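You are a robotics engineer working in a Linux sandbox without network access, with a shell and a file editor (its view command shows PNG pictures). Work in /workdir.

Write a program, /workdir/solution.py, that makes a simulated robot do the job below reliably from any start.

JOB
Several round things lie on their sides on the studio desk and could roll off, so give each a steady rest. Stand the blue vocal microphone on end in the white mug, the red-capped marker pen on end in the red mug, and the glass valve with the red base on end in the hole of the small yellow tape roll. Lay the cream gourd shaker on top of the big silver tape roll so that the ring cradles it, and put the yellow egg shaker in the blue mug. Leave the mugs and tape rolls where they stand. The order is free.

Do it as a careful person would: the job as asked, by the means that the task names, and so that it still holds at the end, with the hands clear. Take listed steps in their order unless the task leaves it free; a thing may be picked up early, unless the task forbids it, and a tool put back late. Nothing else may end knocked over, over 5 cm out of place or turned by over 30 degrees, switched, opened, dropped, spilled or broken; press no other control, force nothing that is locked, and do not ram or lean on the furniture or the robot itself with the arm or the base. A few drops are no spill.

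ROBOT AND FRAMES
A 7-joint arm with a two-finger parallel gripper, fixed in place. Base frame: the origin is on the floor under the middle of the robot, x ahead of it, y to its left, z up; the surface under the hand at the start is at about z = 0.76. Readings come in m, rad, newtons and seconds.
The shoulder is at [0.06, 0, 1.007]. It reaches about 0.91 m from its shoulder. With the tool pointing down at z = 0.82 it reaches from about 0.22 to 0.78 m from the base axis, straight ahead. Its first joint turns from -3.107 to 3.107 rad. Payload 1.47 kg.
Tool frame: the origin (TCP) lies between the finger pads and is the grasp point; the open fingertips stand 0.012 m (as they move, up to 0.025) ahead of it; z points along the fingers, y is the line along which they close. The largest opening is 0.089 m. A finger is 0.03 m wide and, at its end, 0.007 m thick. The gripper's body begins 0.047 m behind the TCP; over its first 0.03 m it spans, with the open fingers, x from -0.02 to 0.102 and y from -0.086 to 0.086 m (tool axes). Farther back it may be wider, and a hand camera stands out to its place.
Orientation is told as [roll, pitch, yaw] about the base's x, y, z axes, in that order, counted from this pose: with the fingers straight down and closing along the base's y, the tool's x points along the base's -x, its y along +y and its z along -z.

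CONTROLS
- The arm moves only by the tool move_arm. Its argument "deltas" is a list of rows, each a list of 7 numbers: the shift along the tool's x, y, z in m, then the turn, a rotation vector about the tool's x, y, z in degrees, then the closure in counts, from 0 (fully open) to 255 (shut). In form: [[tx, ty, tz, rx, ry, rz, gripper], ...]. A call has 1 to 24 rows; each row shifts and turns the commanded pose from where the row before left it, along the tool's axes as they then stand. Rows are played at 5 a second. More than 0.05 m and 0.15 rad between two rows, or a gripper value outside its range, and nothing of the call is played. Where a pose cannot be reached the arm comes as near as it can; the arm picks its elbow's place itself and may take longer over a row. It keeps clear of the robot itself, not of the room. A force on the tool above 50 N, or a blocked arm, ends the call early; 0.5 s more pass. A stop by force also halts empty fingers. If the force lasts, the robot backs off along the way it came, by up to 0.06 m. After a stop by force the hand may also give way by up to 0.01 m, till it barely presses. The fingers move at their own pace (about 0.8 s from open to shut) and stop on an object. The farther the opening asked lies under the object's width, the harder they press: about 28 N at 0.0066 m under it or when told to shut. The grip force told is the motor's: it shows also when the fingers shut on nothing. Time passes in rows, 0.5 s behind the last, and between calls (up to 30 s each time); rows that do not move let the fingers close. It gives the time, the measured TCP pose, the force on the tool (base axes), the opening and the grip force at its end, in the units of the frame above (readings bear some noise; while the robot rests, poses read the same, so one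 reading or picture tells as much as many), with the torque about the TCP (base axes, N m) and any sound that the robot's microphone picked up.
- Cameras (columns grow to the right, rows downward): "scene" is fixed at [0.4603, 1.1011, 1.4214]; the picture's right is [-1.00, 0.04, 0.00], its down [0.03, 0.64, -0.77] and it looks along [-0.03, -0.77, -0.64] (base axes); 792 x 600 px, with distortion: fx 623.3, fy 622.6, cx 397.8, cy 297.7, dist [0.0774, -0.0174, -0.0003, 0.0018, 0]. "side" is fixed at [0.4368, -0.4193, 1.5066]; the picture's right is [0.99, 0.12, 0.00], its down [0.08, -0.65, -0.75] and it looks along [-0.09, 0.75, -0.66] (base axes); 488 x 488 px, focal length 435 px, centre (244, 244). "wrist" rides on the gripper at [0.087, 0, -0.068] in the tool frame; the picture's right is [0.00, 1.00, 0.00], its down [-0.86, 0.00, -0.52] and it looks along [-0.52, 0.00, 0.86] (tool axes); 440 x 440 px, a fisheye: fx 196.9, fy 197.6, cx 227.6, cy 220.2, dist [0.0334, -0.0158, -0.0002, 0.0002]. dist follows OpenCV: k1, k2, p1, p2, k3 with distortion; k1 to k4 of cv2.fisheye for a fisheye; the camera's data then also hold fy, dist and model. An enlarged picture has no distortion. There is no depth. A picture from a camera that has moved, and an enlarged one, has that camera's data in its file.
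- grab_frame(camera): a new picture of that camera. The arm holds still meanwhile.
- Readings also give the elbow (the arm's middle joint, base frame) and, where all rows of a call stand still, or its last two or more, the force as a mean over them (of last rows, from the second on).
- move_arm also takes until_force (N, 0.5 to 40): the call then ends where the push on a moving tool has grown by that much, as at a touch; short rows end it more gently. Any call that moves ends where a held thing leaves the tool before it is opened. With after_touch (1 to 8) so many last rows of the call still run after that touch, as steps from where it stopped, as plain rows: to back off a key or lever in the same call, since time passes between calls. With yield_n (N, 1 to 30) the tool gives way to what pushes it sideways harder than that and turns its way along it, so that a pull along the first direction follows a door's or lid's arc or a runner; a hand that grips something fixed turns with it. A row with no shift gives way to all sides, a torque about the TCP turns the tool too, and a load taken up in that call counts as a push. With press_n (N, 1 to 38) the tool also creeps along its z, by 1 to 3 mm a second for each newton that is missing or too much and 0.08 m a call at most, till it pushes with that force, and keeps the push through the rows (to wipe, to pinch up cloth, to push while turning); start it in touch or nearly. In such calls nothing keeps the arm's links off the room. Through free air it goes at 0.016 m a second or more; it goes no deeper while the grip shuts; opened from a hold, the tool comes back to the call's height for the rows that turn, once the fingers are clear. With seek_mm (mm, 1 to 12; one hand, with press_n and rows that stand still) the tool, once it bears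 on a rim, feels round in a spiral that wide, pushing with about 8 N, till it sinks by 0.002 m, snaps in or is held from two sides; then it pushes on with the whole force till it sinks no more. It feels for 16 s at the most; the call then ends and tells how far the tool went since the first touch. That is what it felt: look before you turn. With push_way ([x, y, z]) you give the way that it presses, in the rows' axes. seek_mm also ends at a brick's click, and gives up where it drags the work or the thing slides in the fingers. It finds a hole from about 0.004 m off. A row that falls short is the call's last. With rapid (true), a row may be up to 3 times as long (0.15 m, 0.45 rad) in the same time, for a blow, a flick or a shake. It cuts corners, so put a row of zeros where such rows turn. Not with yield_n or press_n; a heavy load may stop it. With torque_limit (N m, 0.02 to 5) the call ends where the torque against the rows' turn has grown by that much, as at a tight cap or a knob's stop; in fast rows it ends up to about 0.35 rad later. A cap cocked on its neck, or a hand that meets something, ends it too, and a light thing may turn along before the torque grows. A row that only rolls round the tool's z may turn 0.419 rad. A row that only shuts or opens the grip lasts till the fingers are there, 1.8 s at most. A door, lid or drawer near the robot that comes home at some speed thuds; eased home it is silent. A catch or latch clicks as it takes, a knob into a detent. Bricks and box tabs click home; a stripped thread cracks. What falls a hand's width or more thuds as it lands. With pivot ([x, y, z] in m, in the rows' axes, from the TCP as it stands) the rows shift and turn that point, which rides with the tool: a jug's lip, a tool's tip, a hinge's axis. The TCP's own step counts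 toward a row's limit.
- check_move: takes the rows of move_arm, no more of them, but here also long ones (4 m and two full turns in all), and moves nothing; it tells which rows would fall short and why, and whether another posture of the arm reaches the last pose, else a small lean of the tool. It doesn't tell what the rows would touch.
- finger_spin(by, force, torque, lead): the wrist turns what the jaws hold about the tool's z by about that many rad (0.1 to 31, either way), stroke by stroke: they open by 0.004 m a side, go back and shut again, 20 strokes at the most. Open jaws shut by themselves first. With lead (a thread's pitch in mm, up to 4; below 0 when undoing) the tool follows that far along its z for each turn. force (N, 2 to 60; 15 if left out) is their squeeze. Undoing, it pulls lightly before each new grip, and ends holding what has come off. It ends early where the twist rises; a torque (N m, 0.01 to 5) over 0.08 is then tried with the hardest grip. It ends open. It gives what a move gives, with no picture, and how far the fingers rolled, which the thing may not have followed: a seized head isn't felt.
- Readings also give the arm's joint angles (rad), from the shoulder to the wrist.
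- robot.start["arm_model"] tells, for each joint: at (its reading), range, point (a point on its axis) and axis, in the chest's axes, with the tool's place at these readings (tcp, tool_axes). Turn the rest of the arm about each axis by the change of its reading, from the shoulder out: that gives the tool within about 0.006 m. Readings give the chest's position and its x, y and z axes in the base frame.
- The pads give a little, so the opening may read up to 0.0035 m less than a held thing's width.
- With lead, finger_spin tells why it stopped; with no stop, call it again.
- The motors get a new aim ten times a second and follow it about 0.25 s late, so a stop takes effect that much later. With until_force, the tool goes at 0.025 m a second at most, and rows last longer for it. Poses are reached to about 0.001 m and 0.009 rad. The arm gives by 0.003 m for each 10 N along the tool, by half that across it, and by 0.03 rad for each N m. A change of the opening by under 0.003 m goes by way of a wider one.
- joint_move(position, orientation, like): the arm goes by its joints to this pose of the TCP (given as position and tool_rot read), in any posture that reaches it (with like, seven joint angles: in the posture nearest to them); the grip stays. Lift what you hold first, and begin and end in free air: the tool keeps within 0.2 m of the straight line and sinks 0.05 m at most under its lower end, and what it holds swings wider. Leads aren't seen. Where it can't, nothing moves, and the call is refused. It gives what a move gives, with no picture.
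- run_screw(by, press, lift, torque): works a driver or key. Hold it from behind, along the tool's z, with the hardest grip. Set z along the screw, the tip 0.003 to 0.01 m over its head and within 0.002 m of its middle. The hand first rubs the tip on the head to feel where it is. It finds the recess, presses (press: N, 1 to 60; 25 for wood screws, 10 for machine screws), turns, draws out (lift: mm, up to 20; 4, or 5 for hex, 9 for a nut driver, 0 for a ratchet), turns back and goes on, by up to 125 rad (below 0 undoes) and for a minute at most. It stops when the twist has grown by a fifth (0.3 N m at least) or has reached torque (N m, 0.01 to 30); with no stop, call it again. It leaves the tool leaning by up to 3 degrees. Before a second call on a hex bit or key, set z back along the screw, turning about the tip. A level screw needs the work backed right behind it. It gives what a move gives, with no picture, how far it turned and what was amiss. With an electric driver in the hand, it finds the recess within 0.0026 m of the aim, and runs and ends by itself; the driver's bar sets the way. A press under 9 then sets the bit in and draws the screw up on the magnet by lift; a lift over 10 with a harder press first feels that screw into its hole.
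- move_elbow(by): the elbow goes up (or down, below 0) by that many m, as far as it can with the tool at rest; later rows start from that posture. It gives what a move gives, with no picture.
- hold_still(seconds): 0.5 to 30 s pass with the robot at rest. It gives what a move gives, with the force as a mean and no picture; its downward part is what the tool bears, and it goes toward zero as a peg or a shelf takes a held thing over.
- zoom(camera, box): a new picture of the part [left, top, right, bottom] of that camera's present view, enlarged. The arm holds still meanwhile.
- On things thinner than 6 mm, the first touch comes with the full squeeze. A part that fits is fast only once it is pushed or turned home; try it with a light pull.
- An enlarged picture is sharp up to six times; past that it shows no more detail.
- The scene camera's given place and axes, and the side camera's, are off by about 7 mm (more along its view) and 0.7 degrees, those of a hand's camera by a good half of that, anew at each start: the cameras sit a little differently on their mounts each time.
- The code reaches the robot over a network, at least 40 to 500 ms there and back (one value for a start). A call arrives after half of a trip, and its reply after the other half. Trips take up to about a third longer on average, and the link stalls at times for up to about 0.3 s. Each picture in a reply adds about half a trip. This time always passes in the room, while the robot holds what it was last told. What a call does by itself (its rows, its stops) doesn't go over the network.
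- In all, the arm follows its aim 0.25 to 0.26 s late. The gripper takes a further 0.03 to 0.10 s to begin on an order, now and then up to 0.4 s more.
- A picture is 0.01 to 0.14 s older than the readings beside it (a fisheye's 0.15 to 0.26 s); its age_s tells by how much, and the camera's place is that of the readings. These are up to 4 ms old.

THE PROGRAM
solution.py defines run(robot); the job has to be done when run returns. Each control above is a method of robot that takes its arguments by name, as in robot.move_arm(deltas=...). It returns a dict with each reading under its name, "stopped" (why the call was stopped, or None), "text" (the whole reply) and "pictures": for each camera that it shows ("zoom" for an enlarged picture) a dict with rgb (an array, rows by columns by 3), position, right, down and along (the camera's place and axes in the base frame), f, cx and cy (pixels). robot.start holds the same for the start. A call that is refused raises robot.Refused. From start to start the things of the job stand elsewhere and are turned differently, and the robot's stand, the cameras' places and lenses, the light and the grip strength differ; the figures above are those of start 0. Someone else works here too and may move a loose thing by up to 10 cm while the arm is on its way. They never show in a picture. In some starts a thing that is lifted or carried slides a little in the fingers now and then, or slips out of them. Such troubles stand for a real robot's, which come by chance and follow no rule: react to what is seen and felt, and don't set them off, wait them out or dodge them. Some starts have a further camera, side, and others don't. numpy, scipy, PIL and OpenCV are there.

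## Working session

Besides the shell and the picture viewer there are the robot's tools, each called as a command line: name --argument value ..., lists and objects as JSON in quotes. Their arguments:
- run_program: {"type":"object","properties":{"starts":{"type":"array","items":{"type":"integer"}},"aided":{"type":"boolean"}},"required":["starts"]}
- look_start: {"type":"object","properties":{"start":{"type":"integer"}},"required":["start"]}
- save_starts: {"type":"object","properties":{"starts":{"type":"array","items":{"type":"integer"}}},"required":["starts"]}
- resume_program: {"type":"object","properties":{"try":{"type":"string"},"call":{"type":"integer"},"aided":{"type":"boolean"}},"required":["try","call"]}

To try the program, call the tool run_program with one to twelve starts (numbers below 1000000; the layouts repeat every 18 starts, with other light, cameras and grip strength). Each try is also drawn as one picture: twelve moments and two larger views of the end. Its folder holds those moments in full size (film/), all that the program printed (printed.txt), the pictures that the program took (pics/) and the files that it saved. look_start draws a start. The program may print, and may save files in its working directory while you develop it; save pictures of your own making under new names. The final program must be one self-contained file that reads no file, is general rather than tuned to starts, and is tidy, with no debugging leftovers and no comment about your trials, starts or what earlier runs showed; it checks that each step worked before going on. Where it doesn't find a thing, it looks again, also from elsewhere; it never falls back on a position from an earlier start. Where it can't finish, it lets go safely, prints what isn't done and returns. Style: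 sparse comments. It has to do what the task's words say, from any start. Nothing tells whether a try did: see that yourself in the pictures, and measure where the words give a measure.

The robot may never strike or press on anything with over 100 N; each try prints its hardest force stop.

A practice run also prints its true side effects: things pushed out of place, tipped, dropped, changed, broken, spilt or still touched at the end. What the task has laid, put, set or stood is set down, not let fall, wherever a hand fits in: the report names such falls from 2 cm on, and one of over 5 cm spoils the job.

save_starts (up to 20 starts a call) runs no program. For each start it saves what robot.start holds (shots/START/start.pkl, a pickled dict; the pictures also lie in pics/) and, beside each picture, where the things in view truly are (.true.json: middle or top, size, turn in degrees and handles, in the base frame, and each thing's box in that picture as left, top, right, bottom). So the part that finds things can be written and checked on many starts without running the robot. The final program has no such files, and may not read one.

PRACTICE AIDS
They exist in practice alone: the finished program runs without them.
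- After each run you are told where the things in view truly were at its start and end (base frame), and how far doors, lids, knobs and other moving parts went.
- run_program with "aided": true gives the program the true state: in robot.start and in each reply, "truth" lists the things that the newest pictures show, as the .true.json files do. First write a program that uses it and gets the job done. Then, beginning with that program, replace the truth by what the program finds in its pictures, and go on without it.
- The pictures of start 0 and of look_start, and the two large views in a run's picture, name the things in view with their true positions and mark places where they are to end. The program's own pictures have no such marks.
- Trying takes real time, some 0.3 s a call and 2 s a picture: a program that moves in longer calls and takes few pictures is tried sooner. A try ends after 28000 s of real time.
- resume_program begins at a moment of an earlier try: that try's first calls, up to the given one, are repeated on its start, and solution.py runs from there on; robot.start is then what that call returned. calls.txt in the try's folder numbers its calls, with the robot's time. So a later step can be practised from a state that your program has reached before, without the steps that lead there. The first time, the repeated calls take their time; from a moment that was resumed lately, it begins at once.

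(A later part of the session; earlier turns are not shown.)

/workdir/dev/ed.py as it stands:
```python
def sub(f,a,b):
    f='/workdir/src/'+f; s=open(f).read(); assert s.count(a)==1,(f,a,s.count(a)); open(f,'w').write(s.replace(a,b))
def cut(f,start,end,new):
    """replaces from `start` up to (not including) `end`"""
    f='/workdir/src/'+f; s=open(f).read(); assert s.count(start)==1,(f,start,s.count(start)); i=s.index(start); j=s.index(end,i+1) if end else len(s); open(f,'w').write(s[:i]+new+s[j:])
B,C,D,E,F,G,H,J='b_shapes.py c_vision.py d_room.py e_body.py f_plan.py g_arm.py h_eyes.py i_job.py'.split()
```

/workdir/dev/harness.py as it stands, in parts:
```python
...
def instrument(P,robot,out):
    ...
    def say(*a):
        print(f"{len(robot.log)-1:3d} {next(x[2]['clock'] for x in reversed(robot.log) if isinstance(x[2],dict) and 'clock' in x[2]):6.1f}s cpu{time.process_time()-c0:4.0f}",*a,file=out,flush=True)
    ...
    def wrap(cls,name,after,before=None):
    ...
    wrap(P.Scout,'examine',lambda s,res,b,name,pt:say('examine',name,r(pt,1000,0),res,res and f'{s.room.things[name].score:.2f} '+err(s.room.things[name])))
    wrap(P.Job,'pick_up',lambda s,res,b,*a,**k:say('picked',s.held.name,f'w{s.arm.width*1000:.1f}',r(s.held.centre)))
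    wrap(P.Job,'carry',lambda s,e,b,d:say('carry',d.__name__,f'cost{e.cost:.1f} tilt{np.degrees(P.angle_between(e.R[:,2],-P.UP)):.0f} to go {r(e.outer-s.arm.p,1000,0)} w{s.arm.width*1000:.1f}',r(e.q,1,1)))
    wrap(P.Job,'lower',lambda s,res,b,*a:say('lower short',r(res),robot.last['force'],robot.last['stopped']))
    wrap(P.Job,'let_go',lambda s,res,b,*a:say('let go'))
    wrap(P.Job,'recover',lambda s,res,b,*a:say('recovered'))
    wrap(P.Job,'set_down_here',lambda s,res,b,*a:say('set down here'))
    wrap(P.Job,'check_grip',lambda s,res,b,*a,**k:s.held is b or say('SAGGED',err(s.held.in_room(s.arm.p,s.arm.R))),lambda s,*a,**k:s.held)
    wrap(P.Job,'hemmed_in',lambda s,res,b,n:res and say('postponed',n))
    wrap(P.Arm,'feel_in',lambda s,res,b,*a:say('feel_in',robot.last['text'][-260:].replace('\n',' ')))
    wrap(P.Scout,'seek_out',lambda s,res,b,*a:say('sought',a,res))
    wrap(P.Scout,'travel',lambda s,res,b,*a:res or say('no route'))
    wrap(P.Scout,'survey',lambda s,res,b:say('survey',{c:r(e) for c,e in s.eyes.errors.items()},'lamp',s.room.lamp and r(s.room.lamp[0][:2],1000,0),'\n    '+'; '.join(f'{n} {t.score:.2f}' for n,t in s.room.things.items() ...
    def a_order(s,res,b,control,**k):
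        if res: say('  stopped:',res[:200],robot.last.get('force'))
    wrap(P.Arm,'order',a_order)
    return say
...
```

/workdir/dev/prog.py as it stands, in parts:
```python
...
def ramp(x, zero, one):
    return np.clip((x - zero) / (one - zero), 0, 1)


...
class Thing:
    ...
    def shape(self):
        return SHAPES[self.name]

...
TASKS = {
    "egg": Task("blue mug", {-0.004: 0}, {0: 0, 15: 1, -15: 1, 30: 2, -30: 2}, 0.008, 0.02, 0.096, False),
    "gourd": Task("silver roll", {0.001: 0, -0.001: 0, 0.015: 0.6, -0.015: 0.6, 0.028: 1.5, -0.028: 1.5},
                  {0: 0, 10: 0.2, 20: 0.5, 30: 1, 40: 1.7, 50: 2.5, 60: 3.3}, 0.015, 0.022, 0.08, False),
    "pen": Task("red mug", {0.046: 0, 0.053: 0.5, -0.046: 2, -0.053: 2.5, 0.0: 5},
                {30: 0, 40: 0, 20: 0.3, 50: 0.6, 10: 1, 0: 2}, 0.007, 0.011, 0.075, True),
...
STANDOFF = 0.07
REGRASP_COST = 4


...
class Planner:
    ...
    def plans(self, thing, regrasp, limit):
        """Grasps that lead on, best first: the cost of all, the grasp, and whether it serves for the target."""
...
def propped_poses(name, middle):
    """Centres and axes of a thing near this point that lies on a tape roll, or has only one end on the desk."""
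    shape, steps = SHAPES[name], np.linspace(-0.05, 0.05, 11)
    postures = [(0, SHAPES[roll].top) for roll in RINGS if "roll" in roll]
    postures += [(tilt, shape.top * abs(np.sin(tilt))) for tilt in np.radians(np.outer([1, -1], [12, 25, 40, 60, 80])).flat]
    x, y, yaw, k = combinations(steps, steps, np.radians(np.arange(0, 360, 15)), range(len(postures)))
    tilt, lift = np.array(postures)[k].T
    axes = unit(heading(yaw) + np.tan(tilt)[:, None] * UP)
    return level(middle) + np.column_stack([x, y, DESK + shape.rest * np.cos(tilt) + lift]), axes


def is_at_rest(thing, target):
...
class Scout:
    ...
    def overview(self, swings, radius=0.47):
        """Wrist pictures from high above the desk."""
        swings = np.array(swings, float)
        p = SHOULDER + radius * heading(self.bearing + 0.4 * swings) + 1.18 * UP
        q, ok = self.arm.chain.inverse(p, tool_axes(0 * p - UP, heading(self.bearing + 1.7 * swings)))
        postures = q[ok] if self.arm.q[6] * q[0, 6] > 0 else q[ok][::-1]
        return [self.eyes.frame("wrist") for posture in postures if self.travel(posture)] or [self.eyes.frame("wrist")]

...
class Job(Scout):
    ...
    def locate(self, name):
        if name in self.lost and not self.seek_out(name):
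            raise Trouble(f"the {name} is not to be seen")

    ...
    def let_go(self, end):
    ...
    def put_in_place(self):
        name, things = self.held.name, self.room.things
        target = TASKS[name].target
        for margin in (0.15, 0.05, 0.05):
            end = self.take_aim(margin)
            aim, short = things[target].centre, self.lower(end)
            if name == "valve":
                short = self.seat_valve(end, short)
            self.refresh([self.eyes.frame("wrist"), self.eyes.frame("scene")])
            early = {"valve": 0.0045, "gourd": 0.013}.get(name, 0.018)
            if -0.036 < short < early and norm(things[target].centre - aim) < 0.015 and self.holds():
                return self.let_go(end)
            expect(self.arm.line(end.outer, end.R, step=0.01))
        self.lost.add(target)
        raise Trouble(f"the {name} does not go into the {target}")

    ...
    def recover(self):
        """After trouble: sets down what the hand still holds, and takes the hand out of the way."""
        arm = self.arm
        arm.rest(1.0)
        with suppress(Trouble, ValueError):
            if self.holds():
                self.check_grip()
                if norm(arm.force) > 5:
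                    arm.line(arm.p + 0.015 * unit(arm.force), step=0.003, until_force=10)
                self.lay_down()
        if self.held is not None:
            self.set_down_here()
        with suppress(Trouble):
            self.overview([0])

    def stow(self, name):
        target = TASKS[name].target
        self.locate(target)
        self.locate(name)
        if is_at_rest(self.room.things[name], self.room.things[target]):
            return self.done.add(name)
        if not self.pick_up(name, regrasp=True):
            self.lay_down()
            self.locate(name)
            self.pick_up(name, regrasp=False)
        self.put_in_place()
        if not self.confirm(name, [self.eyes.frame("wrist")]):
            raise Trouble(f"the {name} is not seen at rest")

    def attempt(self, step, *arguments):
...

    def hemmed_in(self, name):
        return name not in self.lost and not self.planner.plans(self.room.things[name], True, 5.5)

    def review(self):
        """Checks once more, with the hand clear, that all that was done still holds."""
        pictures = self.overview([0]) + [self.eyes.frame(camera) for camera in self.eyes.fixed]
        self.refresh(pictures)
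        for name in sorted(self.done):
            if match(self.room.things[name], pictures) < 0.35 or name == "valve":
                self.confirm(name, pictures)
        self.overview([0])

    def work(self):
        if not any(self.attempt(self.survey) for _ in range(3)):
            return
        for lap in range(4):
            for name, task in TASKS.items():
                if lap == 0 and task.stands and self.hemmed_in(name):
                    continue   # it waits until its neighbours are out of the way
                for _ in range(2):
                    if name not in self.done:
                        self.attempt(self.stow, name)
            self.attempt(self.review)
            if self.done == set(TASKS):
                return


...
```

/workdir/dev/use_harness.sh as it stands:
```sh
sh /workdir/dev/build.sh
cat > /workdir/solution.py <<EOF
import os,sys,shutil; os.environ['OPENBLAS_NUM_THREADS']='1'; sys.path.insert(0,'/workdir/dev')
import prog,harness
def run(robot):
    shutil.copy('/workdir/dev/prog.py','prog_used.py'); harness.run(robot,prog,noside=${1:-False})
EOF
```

```bash
cd /workdir; sed -n 75,378p src/c_vision.py
```

```text
    def colour(self, uv, which):
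        u, v = np.moveaxis(np.clip(np.round(uv), 0, self.size - 1).astype(int), -1, 0)
        return self.maps[v, u, which] / 255

    def shows(self, points, uv, name=None):
        seen = self.covers(uv)
        seen[seen] = ~self.hides(self.position, points[seen], name)
        return seen


def facing_axes(centre, axis, eye):
    """The directions across the axis, toward the eye and sideways, and the eye's distance and height."""
    height = dot(eye - centre, axis)
    across = eye - centre - height[..., None] * axis + 1e-7
    toward = unit(across)
    return toward, np.cross(axis, toward), norm(across), height


def colour_score(name, centres, axes, picture, hasty=False):
    """For many poses: how well the surface has its colours, whether it is on wood, and how much of it shows."""
    shape = SHAPES[name]
    toward, side, far, height = facing_axes(centres, axes, picture.position)
    basis = np.stack([axes, toward, side], 1)
    i, s, r = shape.stations(0.014)
    angles = np.radians(np.arange(0, 360, 30) if shape.hollow else [-35, 0, 35])
    keep = shape.colours[i] > 0
    i, s, r = (np.repeat(a[keep], len(angles)) for a in (i, s, r))
    phi = np.resize(angles, len(i))
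    points = centres[:, None] + np.stack([s, r * np.cos(phi), r * np.sin(phi)], -1) @ basis
    facing = shape.normals[i, 0] * (far[:, None] * np.cos(phi) - r) + shape.normals[i, 1] * (height[:, None] - s)
    uv = picture.project(points)
    grazing = 0.05 if shape.hollow else 0.2
    weight = ramp(facing / np.hypot(far, height)[:, None], grazing, grazing + 0.45) * np.minimum(shape.lengths[i], 0.014)
    weight *= (shape.normals[i, 0] > -0.9) | (
        (shape.top - s) * far[:, None] < -2 * shape.bore * np.cos(phi) * (height[:, None] - shape.top))
    seen = weight * (picture.covers(uv) if hasty else picture.shows(points, uv, name))
    fits = picture.colour(uv, shape.colours[i]) * seen
    inside = np.ones(len(centres))
    for colour in np.unique(shape.colours[i]):
        part = shape.colours[i] == colour
        inside *= (fits[:, part].sum(1) + 0.002) / (seen[:, part].sum(1) + 0.003)

    if shape.hollow:
        phi = np.radians(np.arange(-100, 101, 20))
        rim = (shape.radius + 0.01) * np.stack([0 * phi, np.cos(phi), np.sin(phi)], -1)
        around = np.concatenate([rim, [[shape.top, -shape.radius - 0.01, 0]]])
    else:
        s = np.linspace(shape.foot + 0.006, shape.top - 0.006, 7)
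        r = shape.radius_at(s) + 0.008
        beyond = 0.008 + 0.5 * shape.radius
        around = np.concatenate([np.stack([s, 0 * s, r], -1), np.stack([s, 0 * s, -r], -1),
                                 [[shape.foot - beyond, 0, 0], [shape.top + beyond, 0, 0]] * 2])
    uv = picture.project(centres[:, None] + around @ basis)
    apart = 1 - 0.75 * picture.colour(uv, shape.key).mean(1)
    on_desk = ramp(picture.colour(uv, WOOD).mean(1), -0.1, 0.4)
    return inside * apart, on_desk, seen.sum(1) / (weight.sum(1) + 1e-9)


def contour(thing, eye, spacing):
    """Points on the edges that an eye sees, the edges' directions, and the colours on their inner side."""
    shape = thing.shape
    toward, side, far, height = facing_axes(thing.centre, thing.axis, eye)

    def radial(phi):
        return np.outer(np.cos(phi), toward) + np.outer(np.sin(phi), side)

    def facing(i, s, r, phi):
        return shape.normals[i, 0] * (far * np.cos(phi) - r) + shape.normals[i, 1] * (height - s) > 0

    def slope(i, phi):
        return np.outer(shape.normals[i, 0], thing.axis) - shape.normals[i, 1][:, None] * radial(phi)

    parts = []
    i, s, r = shape.stations(spacing)
    cos = (r - shape.normals[i, 1] * (height - s) / np.maximum(shape.normals[i, 0], 1e-6)) / far
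    keep = (np.abs(cos) < 0.98) & (shape.normals[i, 0] > 0.1)
    i, s, r, cos = i[keep], s[keep], r[keep], cos[keep]
    for sign in (1, -1):
        phi = sign * np.arccos(cos)
        parts.append((thing.point(s) + r[:, None] * radial(phi), slope(i, phi), -radial(phi), shape.colours[i]))
    for k in range(0 if shape.hollow else 1, len(shape.s) - 1):
        s, r = shape.s[k], shape.r[k]
        phi = np.linspace(0, 2 * np.pi, int(2 * np.pi * r / spacing) + 6, endpoint=False)
        above = facing(k, s, r, phi)
        below = facing(k - 1, s, r, phi) & (k > 0)
        keep = (above | below) if shape.colours[k] != shape.colours[k - 1] else (above != below)
        upper = above & (~below | (shape.colours[k - 1] == 0))
        phi, i, sign = phi[keep], np.where(upper, k, k - 1)[keep], np.where(upper, 1, -1)[keep]
        parts.append((thing.point(s) + r * radial(phi), radial(phi + np.pi / 2),
                      sign[:, None] * slope(i, phi), shape.colours[i]))
    columns = [np.concatenate(column) for column in zip(*parts)]
    if shape.hollow:
        return columns
    rays = columns[0][:, None] + np.geomspace(0.004, 0.12, 12)[:, None] * unit(eye - columns[0])[:, None]
    s = dot(rays - thing.centre, thing.axis)
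    clear = np.all(norm(rays - thing.point(s)) > shape.opaque_at(s) - 0.001, 1)
    return [column[clear] for column in columns]


@dataclass
class Edges:
    points: np.ndarray
    normals: np.ndarray   # how a shift of the point moves its edge, per m
    offsets: np.ndarray   # where the edge was found, in m
    strength: np.ndarray
    pixel: float


def find_edges(thing, picture, reach):
    """Searches across each expected edge, up to `reach` m, for the real one."""
    pixel = norm(thing.centre - picture.position) / picture.focal[0]
    points, tangents, inward, colours = contour(thing, picture.position, max(0.002, 2 * pixel))
    uv = picture.project(points)
    seen = picture.shows(points, uv, thing.name)
    if seen.sum() < 8:
        return None
    points, tangents, inward, colours, uv = (a[seen] for a in (points, tangents, inward, colours, uv))
    jacobian = (picture.project(points[:, None] + 1e-4 * np.eye(3)) - uv[:, None]) / 1e-4
    along = unit(np.einsum("ni,nij->nj", tangents, jacobian))
    out = along[:, ::-1] * [1, -1]
    out *= np.where(dot(np.einsum("ni,nij->nj", inward, jacobian), out) > 0, -1, 1)[:, None]
    normals = np.einsum("nij,nj->ni", jacobian, out)
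    scale = norm(normals)
    width = np.maximum(reach * scale, 1.5)
    steps = np.arange(-int(width.max()) - 4, int(width.max()) + 5)
    line = uv[:, None] + steps[:, None] * out[:, None]
    profile = sum(cv2.remap(picture.rgb, (line + k * along[:, None]).astype(np.float32), None, cv2.INTER_LINEAR,
                            borderMode=cv2.BORDER_REPLICATE) for k in (-1.5, 0, 1.5)) / 3
    change = np.roll(profile, -1, 1) - np.roll(profile, 1, 1)
    mean = (np.roll(profile, -2, 1) + np.roll(profile, 2, 1)) / 2 + 20
    shade = dot(change, unit(mean))
    # A change of tint counts for more than one of brightness, which may be only a shadow.
    response = np.sqrt(0.25 * shade ** 2 + 4 * np.maximum(norm(change) ** 2 - shade ** 2, 0)) / norm(mean)
    peak = (response >= np.roll(response, 1, 1)) & (response > np.roll(response, -1, 1))
    inner = picture.colour(line - 2.5 * out[:, None], colours[:, None])
    strength = response / (response + 0.06) * (0.4 + 0.6 * inner) * peak * (np.abs(steps) <= width[:, None] + 0.5)
    best = np.argmax(strength * (1 - 0.5 * np.minimum(np.abs(steps) / width[:, None], 1)), 1)
    best = np.clip(best, 1, len(steps) - 2)
    rows = np.arange(len(points))
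    a, b, c = (response[rows, best + k] for k in (-1, 0, 1))
    offsets = steps[best] + np.clip(0.5 * (c - a) / np.maximum(2 * b - a - c, 1e-9), -0.5, 0.5)
    return Edges(points, normals / scale[:, None], offsets / scale, strength[rows, best], pixel)


def robust_solve(rows, offsets, strength, noise, spread, reach, shift=0.0):
    """Least squares that discounts stray edges; the unknowns have a prior of `spread` around -shift."""
    x = np.zeros(rows.shape[1])
    for scale in (1.0, 0.6, 0.35, 0.25):
        tolerance = np.maximum(scale * reach, noise)
        weight = strength ** 2 / (1 + ((offsets - rows @ x) / tolerance) ** 2) ** 2 / (3 * tolerance) ** 2
        x = np.linalg.solve((rows.T * weight) @ rows + np.diag(spread ** -2.0),
                            rows.T @ (weight * offsets) - shift / spread ** 2)
    return x


def edge_noise(edges):
    return np.full(len(edges.points), 0.0003 + 0.5 * edges.pixel)


ON_DESK = (np.eye(3), np.array([0.03, 0.03, 1e-5, 1e-5, 1e-5, 0.5]))


def fit(thing, pictures, reach, freedom=ON_DESK):
    """Moves a thing's outline onto the edges in the pictures. `freedom`: axes, and spreads along and about them."""
    basis, spread = freedom
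    shift = np.zeros(6)
    for span in np.geomspace(reach, 0.0012, 6):
        found = [e for e in (find_edges(thing, picture, span) for picture in pictures) if e]
        if not found:
            break
        points, normals, offsets, strength = (np.concatenate([getattr(e, field) for e in found])
                                              for field in ("points", "normals", "offsets", "strength"))
        rows = np.hstack([normals @ basis, np.cross(points - thing.centre, normals) @ basis])
        noise = np.concatenate([edge_noise(e) for e in found])
        step = robust_solve(rows, offsets, strength, noise, spread, span, shift)
        shift += step
        thing = replace(thing, centre=thing.centre + basis @ step[:3], axis=turn(basis @ step[3:]) @ thing.axis)
    return replace(thing, score=match(thing, pictures))


def best_views(scores, seen):
    """The mean score of the two best views, in rows; glare or shade may spoil the others."""
    order = np.argsort(-scores, 0)
    scores, seen = np.take_along_axis(scores, order, 0), np.take_along_axis(seen, order, 0)
    weight = seen * (0.1 + np.clip((2 - np.cumsum(seen, 0)) / (seen + 1e-9) + 1, 0, 1))
    return np.sum(weight * scores, 0) / np.maximum(weight.sum(0), min(0.4 * len(seen), 2))


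def match(thing, pictures):
    """From 0 to 1: how well the pictures show this thing at this pose."""
    slack = 0.0014 if thing.name == "gourd" else 0.0005
    scores, seen = np.zeros((2, len(pictures)))
    for k, picture in enumerate(pictures):
        colour, _, share = colour_score(thing.name, thing.centre[None], thing.axis[None], picture)
        edges = share[0] > 0.15 and find_edges(thing, picture, slack + 0.001)
        if edges:
            near = np.exp(-0.5 * (edges.offsets / (slack + 0.6 * edges.pixel)) ** 2)
            scores[k], seen[k] = np.mean(near * ramp(edges.strength, 0.15, 0.55)) * colour[0] ** 0.35, share[0]
    return float(0.6 * best_views(scores, seen) + 0.4 * np.max(scores * ramp(seen, 0.1, 0.6), initial=0))


def strongest(points, scores, count, apart):
    """Indices of the best points that lie apart from each other."""
    scores, chosen = scores.copy(), []
    while len(chosen) < count and scores.size and scores.max() > 0:
        chosen.append(np.argmax(scores))
        scores[norm(points - points[chosen[-1]]) < apart] = 0
    return chosen


def grid(low, high, step):
    return np.stack(np.meshgrid(*(np.arange(a, b, step) for a, b in zip(low, high)), indexing="ij"), -1)


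def best_poses(name, centres, axes, pictures, freedom, count):
    """Fits the most promising of many poses to the pictures, best first."""
    def promise(rows, hasty):
        colour, on_desk, seen = np.transpose([colour_score(name, centres[rows], axes[rows], picture, hasty)
                                              for picture in pictures], (1, 0, 2))
        return best_views(colour * (on_desk if freedom is ON_DESK else 1), seen)

    rows, places = np.arange(len(centres)), np.hstack([centres, 0.025 * axes])
    size = min(SHAPES[name].radius, 0.02)
    if len(rows) > 600:
        scores = np.concatenate([promise(part, True) for part in np.array_split(rows, len(rows) // 3000 + 1)])
        rows = np.array(strongest(places, scores, 400, 0.4 * size), int)
    picks = strongest(places[rows], promise(rows, False), count, size) if len(rows) else []
    found, reach = [], max(0.008, 0.35 * SHAPES[name].radius)
    for k in rows[picks]:
        found.append(fit(Thing(name, centres[k], axes[k]), pictures, reach, freedom))
        if len(found) > 1 and max(thing.score for thing in found) > 0.5:
            break
    found.sort(key=lambda thing: -thing.score)
    again = [fit(thing, pictures, reach, freedom) for thing in found[:2] if 0.15 < found[0].score < 0.5]
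    return sorted(found + again, key=lambda thing: -thing.score)


def search(name, pictures, middle, span, free=None):
    """Where this thing may rest on the desk, best first. `free` tells which points it can take up."""
    shape = SHAPES[name]
    xy = grid(middle[:2] - span, middle[:2] + span, 0.007 if shape.radius > 0.03 else 0.005).reshape(-1, 2)
    xy = xy[(norm(xy - middle[:2]) < span) & (norm(xy) > 0.15) & (norm(xy) < 1.05)]
    i, s, _ = shape.stations(0.002)
    key = np.median(s[shape.colours[i] == shape.key])
    cells, _ = shape.lying(xy, np.zeros(len(xy)))
    votes, views = np.zeros((2, len(xy)))
    for picture in pictures:
        points = cells
        if shape.hollow:
            out = 0.0 if shape.key == COLOURS.index("grey") else shape.radius - 0.006
            points = cells + key * UP + out * unit(level(picture.position - cells))
        uv = picture.project(points)
        views += picture.covers(uv)
        votes += picture.covers(uv) * picture.colour(uv, shape.key) * near_desk(picture, uv)
    use = np.flatnonzero(votes > 0.28 * np.maximum(views, 1))
    yaws = np.radians([0] if shape.hollow else np.arange(0, 180 if name == "gourd" else 360,
                                                         20 if shape.radius > 0.021 > shape.top / 4 else 10))
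    use = use[np.argsort(-votes[use])[:30000 // len(yaws)]]
    centres, axes = shape.lying(np.repeat(xy[use], len(yaws), 0), np.tile(yaws, len(use)))
    if not shape.hollow:
        centres = centres - key * level(axes)
    keep = free(centres) if free else slice(None)
    return best_poses(name, centres[keep], axes[keep], pictures, ON_DESK, int(3 + 12 * span))


def near_desk(picture, uv):
    size = int(0.1 * picture.focal[0] / max(picture.position[2] - DESK, 0.1)) | 1
    u, v = np.clip(np.round(uv), 0, picture.size - 1).astype(int).T
    return cv2.blur(picture.maps[..., WOOD], (size, size))[v, u] > 25


def calibrate(sightings, spreads, loose=0.03):
    """Corrects the cameras' mounts so that all pictures agree on where the rings stand.

    `sightings` pairs pictures with the rings as they appear in them; `spreads` lists (error, its spread).
    """
    rings = {ring.name: ring for _, ring in sightings}
    column = {name: 2 * k for k, name in enumerate(rings)}
    column.update({id(error): 2 * len(rings) + 6 * k for k, (error, _) in enumerate(spreads)})
    spread = np.concatenate([np.full(2 * len(rings), loose)] + [s for _, s in spreads])
    for reach in (0.04, 0.008, 0.003, 0.0015, 0.0012):
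        parts = []
        for picture, ring in sightings:
            seen = ring if reach > 0.01 else rings[ring.name]
            edges = find_edges(seen, picture, min(reach, 0.003))
            if not edges:
                continue
            rows = np.zeros((len(edges.points), len(spread)))
            k, c = column[ring.name], column[id(picture.error)]
            rows[:, k:k + 2] = edges.normals[:, :2]
            rows[:, c:c + 3] = -edges.normals @ picture.told_axes.T
            rows[:, c + 3:c + 6] = -np.cross(edges.points - picture.position, edges.normals) @ picture.told_axes.T
            parts.append((rows, edges.offsets + edges.normals @ (seen.centre - rings[ring.name].centre),
                          edges.strength, edge_noise(edges)))
        shift = np.concatenate([np.zeros(2 * len(rings))] + [error for error, _ in spreads])
        step = robust_solve(*map(np.concatenate, zip(*parts)), spread, reach, shift)
        for name, ring in rings.items():
            rings[name] = replace(ring, centre=ring.centre + [*step[column[name]:column[name] + 2], 0])
        for error, _ in spreads:
            error += step[column[id(error)]:column[id(error)] + 6]
    return rings
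```

```bash
cd /workdir; awk 'length>120{print FILENAME":"FNR": "length}' src/*.py; python - <<'E'
import ast,re,collections
src=open('dev/prog.py').read(); t=ast.parse(src)
words=collections.Counter(re.findall(r'[A-Za-z_]\w*',src))
for n in ast.walk(t):
    if isinstance(n,(ast.FunctionDef,ast.ClassDef)) and words[n.name]<2: print('unused def',n.name)
    if isinstance(n,ast.FunctionDef):
        st={x.id for x in ast.walk(n) if isinstance(x,ast.Name) and isinstance(x.ctx,ast.Store)}|{a.arg for a in n.args.args}
        ld={x.id for x in ast.walk(n) if isinstance(x,ast.Name) and isinstance(x.ctx,ast.Load)}
        u=st-ld-{'_','self'}
        if u: print(n.name,'unused',u)
for n in t.body:
    if isinstance(n,ast.Assign):
        for x in ast.walk(n.targets[0]):
            if isinstance(x,ast.Name) and words[x.id]<2: print('unused const',x.id)
attrs=collections.Counter((x.attr,type(x.ctx).__name__) for x in ast.walk(t) if isinstance(x,ast.Attribute))
print([a for a,c in attrs if c=='Store' and (a,'Load') not in attrs])
E
grep -n "#" dev/prog.py | grep -v "# ------" | cut -c1-170
```

```text
src/c_vision.py:108: 121
src/i_job.py:42: 124
unused def run
[]
137:    side: tuple = (0.0, 0.0, 1.0)   # the side that was on top as it lay
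330:    normals: np.ndarray   # how a shift of the point moves its edge, per m
331:    offsets: np.ndarray   # where the edge was found, in m
359:    # A change of tint counts for more than one of brightness, which may be only a shadow.
533:# The gooseneck lamp and the end of the desk that it is clamped to, measured from the foot of its neck.
671:            gaps += [box_distance(cabinet, 0.29 - local[..., 2]),   # the loudspeaker behind the desk,
672:                     local @ [0.93, -0.37, 0] + 0.13,               # its stand,
673:                     box_distance(local[..., 0] - 0.05, local[..., 1] + 0.48)]   # and the screen
714:# Along the forearm from the wrist, along the wrist's hinge, and radius.
764:        self.low[3] = 0.6   # short of a straight elbow
827:    grips: dict       # places along the thing to take it by, with their costs
828:    pitches: dict     # leans of the hand toward the thing's nearer end, in degrees, with their costs
829:    depth: float      # how far the fingers reach past its axis
830:    contact: float    # the least length of contact with a pad
831:    floor: float      # the height of its middle when it rests in the target
858:    q: np.ndarray       # the posture at `outer`
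859:    width: float        # the opening of the empty fingers
875:        self.bumps = []   # where the arm's balls were when something unseen stopped it
958:            yaw, roll = combinations(yaws, np.radians([0, 45, -45]))   # it has eight flat sides
984:        if self.room.lamp is not None:   # its light washes the colours out
1021:                        # The grip never comes out just as planned, so more than one end should be open.
1074:                        lengths[[a, b]] += 0.02   # other ways through these postures are likely blocked too
1144:        with warnings.catch_warnings(action="ignore"):   # a level tool has no unique roll and yaw
1191:            self.arm.rest()   # its pictures lag behind
1215:SURE, STILL = 0.42, 0.22   # the least match for a thing in a new place, and for one where it is expected
1468:        self.spot_in_target(name, pictures, 0.5 if name == "valve" else 0.3)   # a leaning valve looks much the same
1481:        self.grip = 0.0   # the opening at which the held thing was last measured
1611:            if self.gauge(pictures, margin) and name == "valve":   # its hole leaves no room for doubt
1714:                    continue   # it waits until its neighbours are out of the way
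```

```bash
cd /workdir; export OPENBLAS_NUM_THREADS=1; python - <<'E'
import sys; sys.path.insert(0,'dev')
from ed import *
sub(C,"""    weight = ramp(facing / np.hypot(far, height)[:, None], grazing, grazing + 0.45) * np.minimum(shape.lengths[i], 0.014)
""","""    weight = ramp(facing / np.hypot(far, height)[:, None] - grazing, 0, 0.45) * np.minimum(shape.lengths[i], 0.014)
""")
sub(J,"""    postures += [(tilt, shape.top * abs(np.sin(tilt))) for tilt in np.radians(np.outer([1, -1], [12, 25, 40, 60, 80])).flat]
""","""    for tilt in np.radians([12, 25, 40, 60, 80]):
        postures += [(sign * tilt, shape.top * np.sin(tilt)) for sign in (1, -1)]
""")
sub(J,"""        return name not in self.lost and not self.planner.plans(self.room.things[name], True, 5.5)
""","""        in_sight = not self.lost & {name, TASKS[name].target}
        return in_sight and not self.planner.plans(self.room.things[name], True, 5.5)
""")
sub(J,"""    def stow(self, name):
        target = TASKS[name].target
        self.locate(target)
        self.locate(name)
        if is_at_rest(self.room.things[name], self.room.things[target]):
            return self.done.add(name)
""","""    def stow(self, name, may_wait):
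        target = TASKS[name].target
        self.locate(target)
        self.locate(name)
        if is_at_rest(self.room.things[name], self.room.things[target]):
            self.done.add(name)
            return
        if may_wait and not self.planner.plans(self.room.things[name], True, HEMMED_IN_COST):
            return   # until its neighbours are out of the way
""")
cut(J,"    def hemmed_in(self","    def review(self","")
cut(J,"""                if lap == 0 and task.stands""","            self.attempt(self.review)","""                for _ in range(2):
                    if name in self.done or self.attempt(self.stow, name, lap == 0 and task.stands):
                        break
""")
sub(F,"REGRASP_COST = 4\n","REGRASP_COST, HEMMED_IN_COST = 4, 5.5\n")
sub(J,"""        with suppress(Trouble):
            self.overview([0])""","""        with suppress(Trouble, ValueError):
            self.overview([0])""")
sub(J,"""                return self.let_go(end)
""","""                self.let_go(end)
                return
""")
s=open('dev/harness.py').read()
s=s.replace("    wrap(P.Job,'hemmed_in',lambda s,res,b,n:res and say('postponed',n))\n","    wrap(P.Job,'stow',lambda s,res,b,n,w:n in s.done or say('postponed',n))\n")
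open('dev/harness.py','w').write(s)
E
sed -n '/def stow/,$p' src/i_job.py; sh dev/use_harness.sh True; awk 'length>120' dev/prog.py
```

```text
    def stow(self, name, may_wait):
        target = TASKS[name].target
        self.locate(target)
        self.locate(name)
        if is_at_rest(self.room.things[name], self.room.things[target]):
            self.done.add(name)
            return
        if may_wait and not self.planner.plans(self.room.things[name], True, HEMMED_IN_COST):
            return   # until its neighbours are out of the way
        if not self.pick_up(name, regrasp=True):
            self.lay_down()
            self.locate(name)
            self.pick_up(name, regrasp=False)
        self.put_in_place()
        if not self.confirm(name, [self.eyes.frame("wrist")]):
            raise Trouble(f"the {name} is not seen at rest")

    def attempt(self, step, *arguments):
        try:
            step(*arguments)
        except (Trouble, ValueError) as trouble:
            print(f"Trouble: {trouble}")
            self.recover()
            return False
        return True

    def review(self):
        """Checks once more, with the hand clear, that all that was done still holds."""
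        pictures = self.overview([0]) + [self.eyes.frame(camera) for camera in self.eyes.fixed]
        self.refresh(pictures)
        for name in sorted(self.done):
            if match(self.room.things[name], pictures) < 0.35 or name == "valve":
                self.confirm(name, pictures)
        self.overview([0])

    def work(self):
        if not any(self.attempt(self.survey) for _ in range(3)):
            return
        for lap in range(4):
            for name, task in TASKS.items():
                for _ in range(2):
                    if name in self.done or self.attempt(self.stow, name, lap == 0 and task.stands):
                        break
            self.attempt(self.review)
            if self.done == set(TASKS):
                return


def run(robot):
    job = Job(robot)
    job.work()
    left = [f"the {name} is not at rest with the {task.target}" for name, task in TASKS.items() if name not in job.done]
    print("Not done: " + "; ".join(left) if left else "All five things are at rest.")
```

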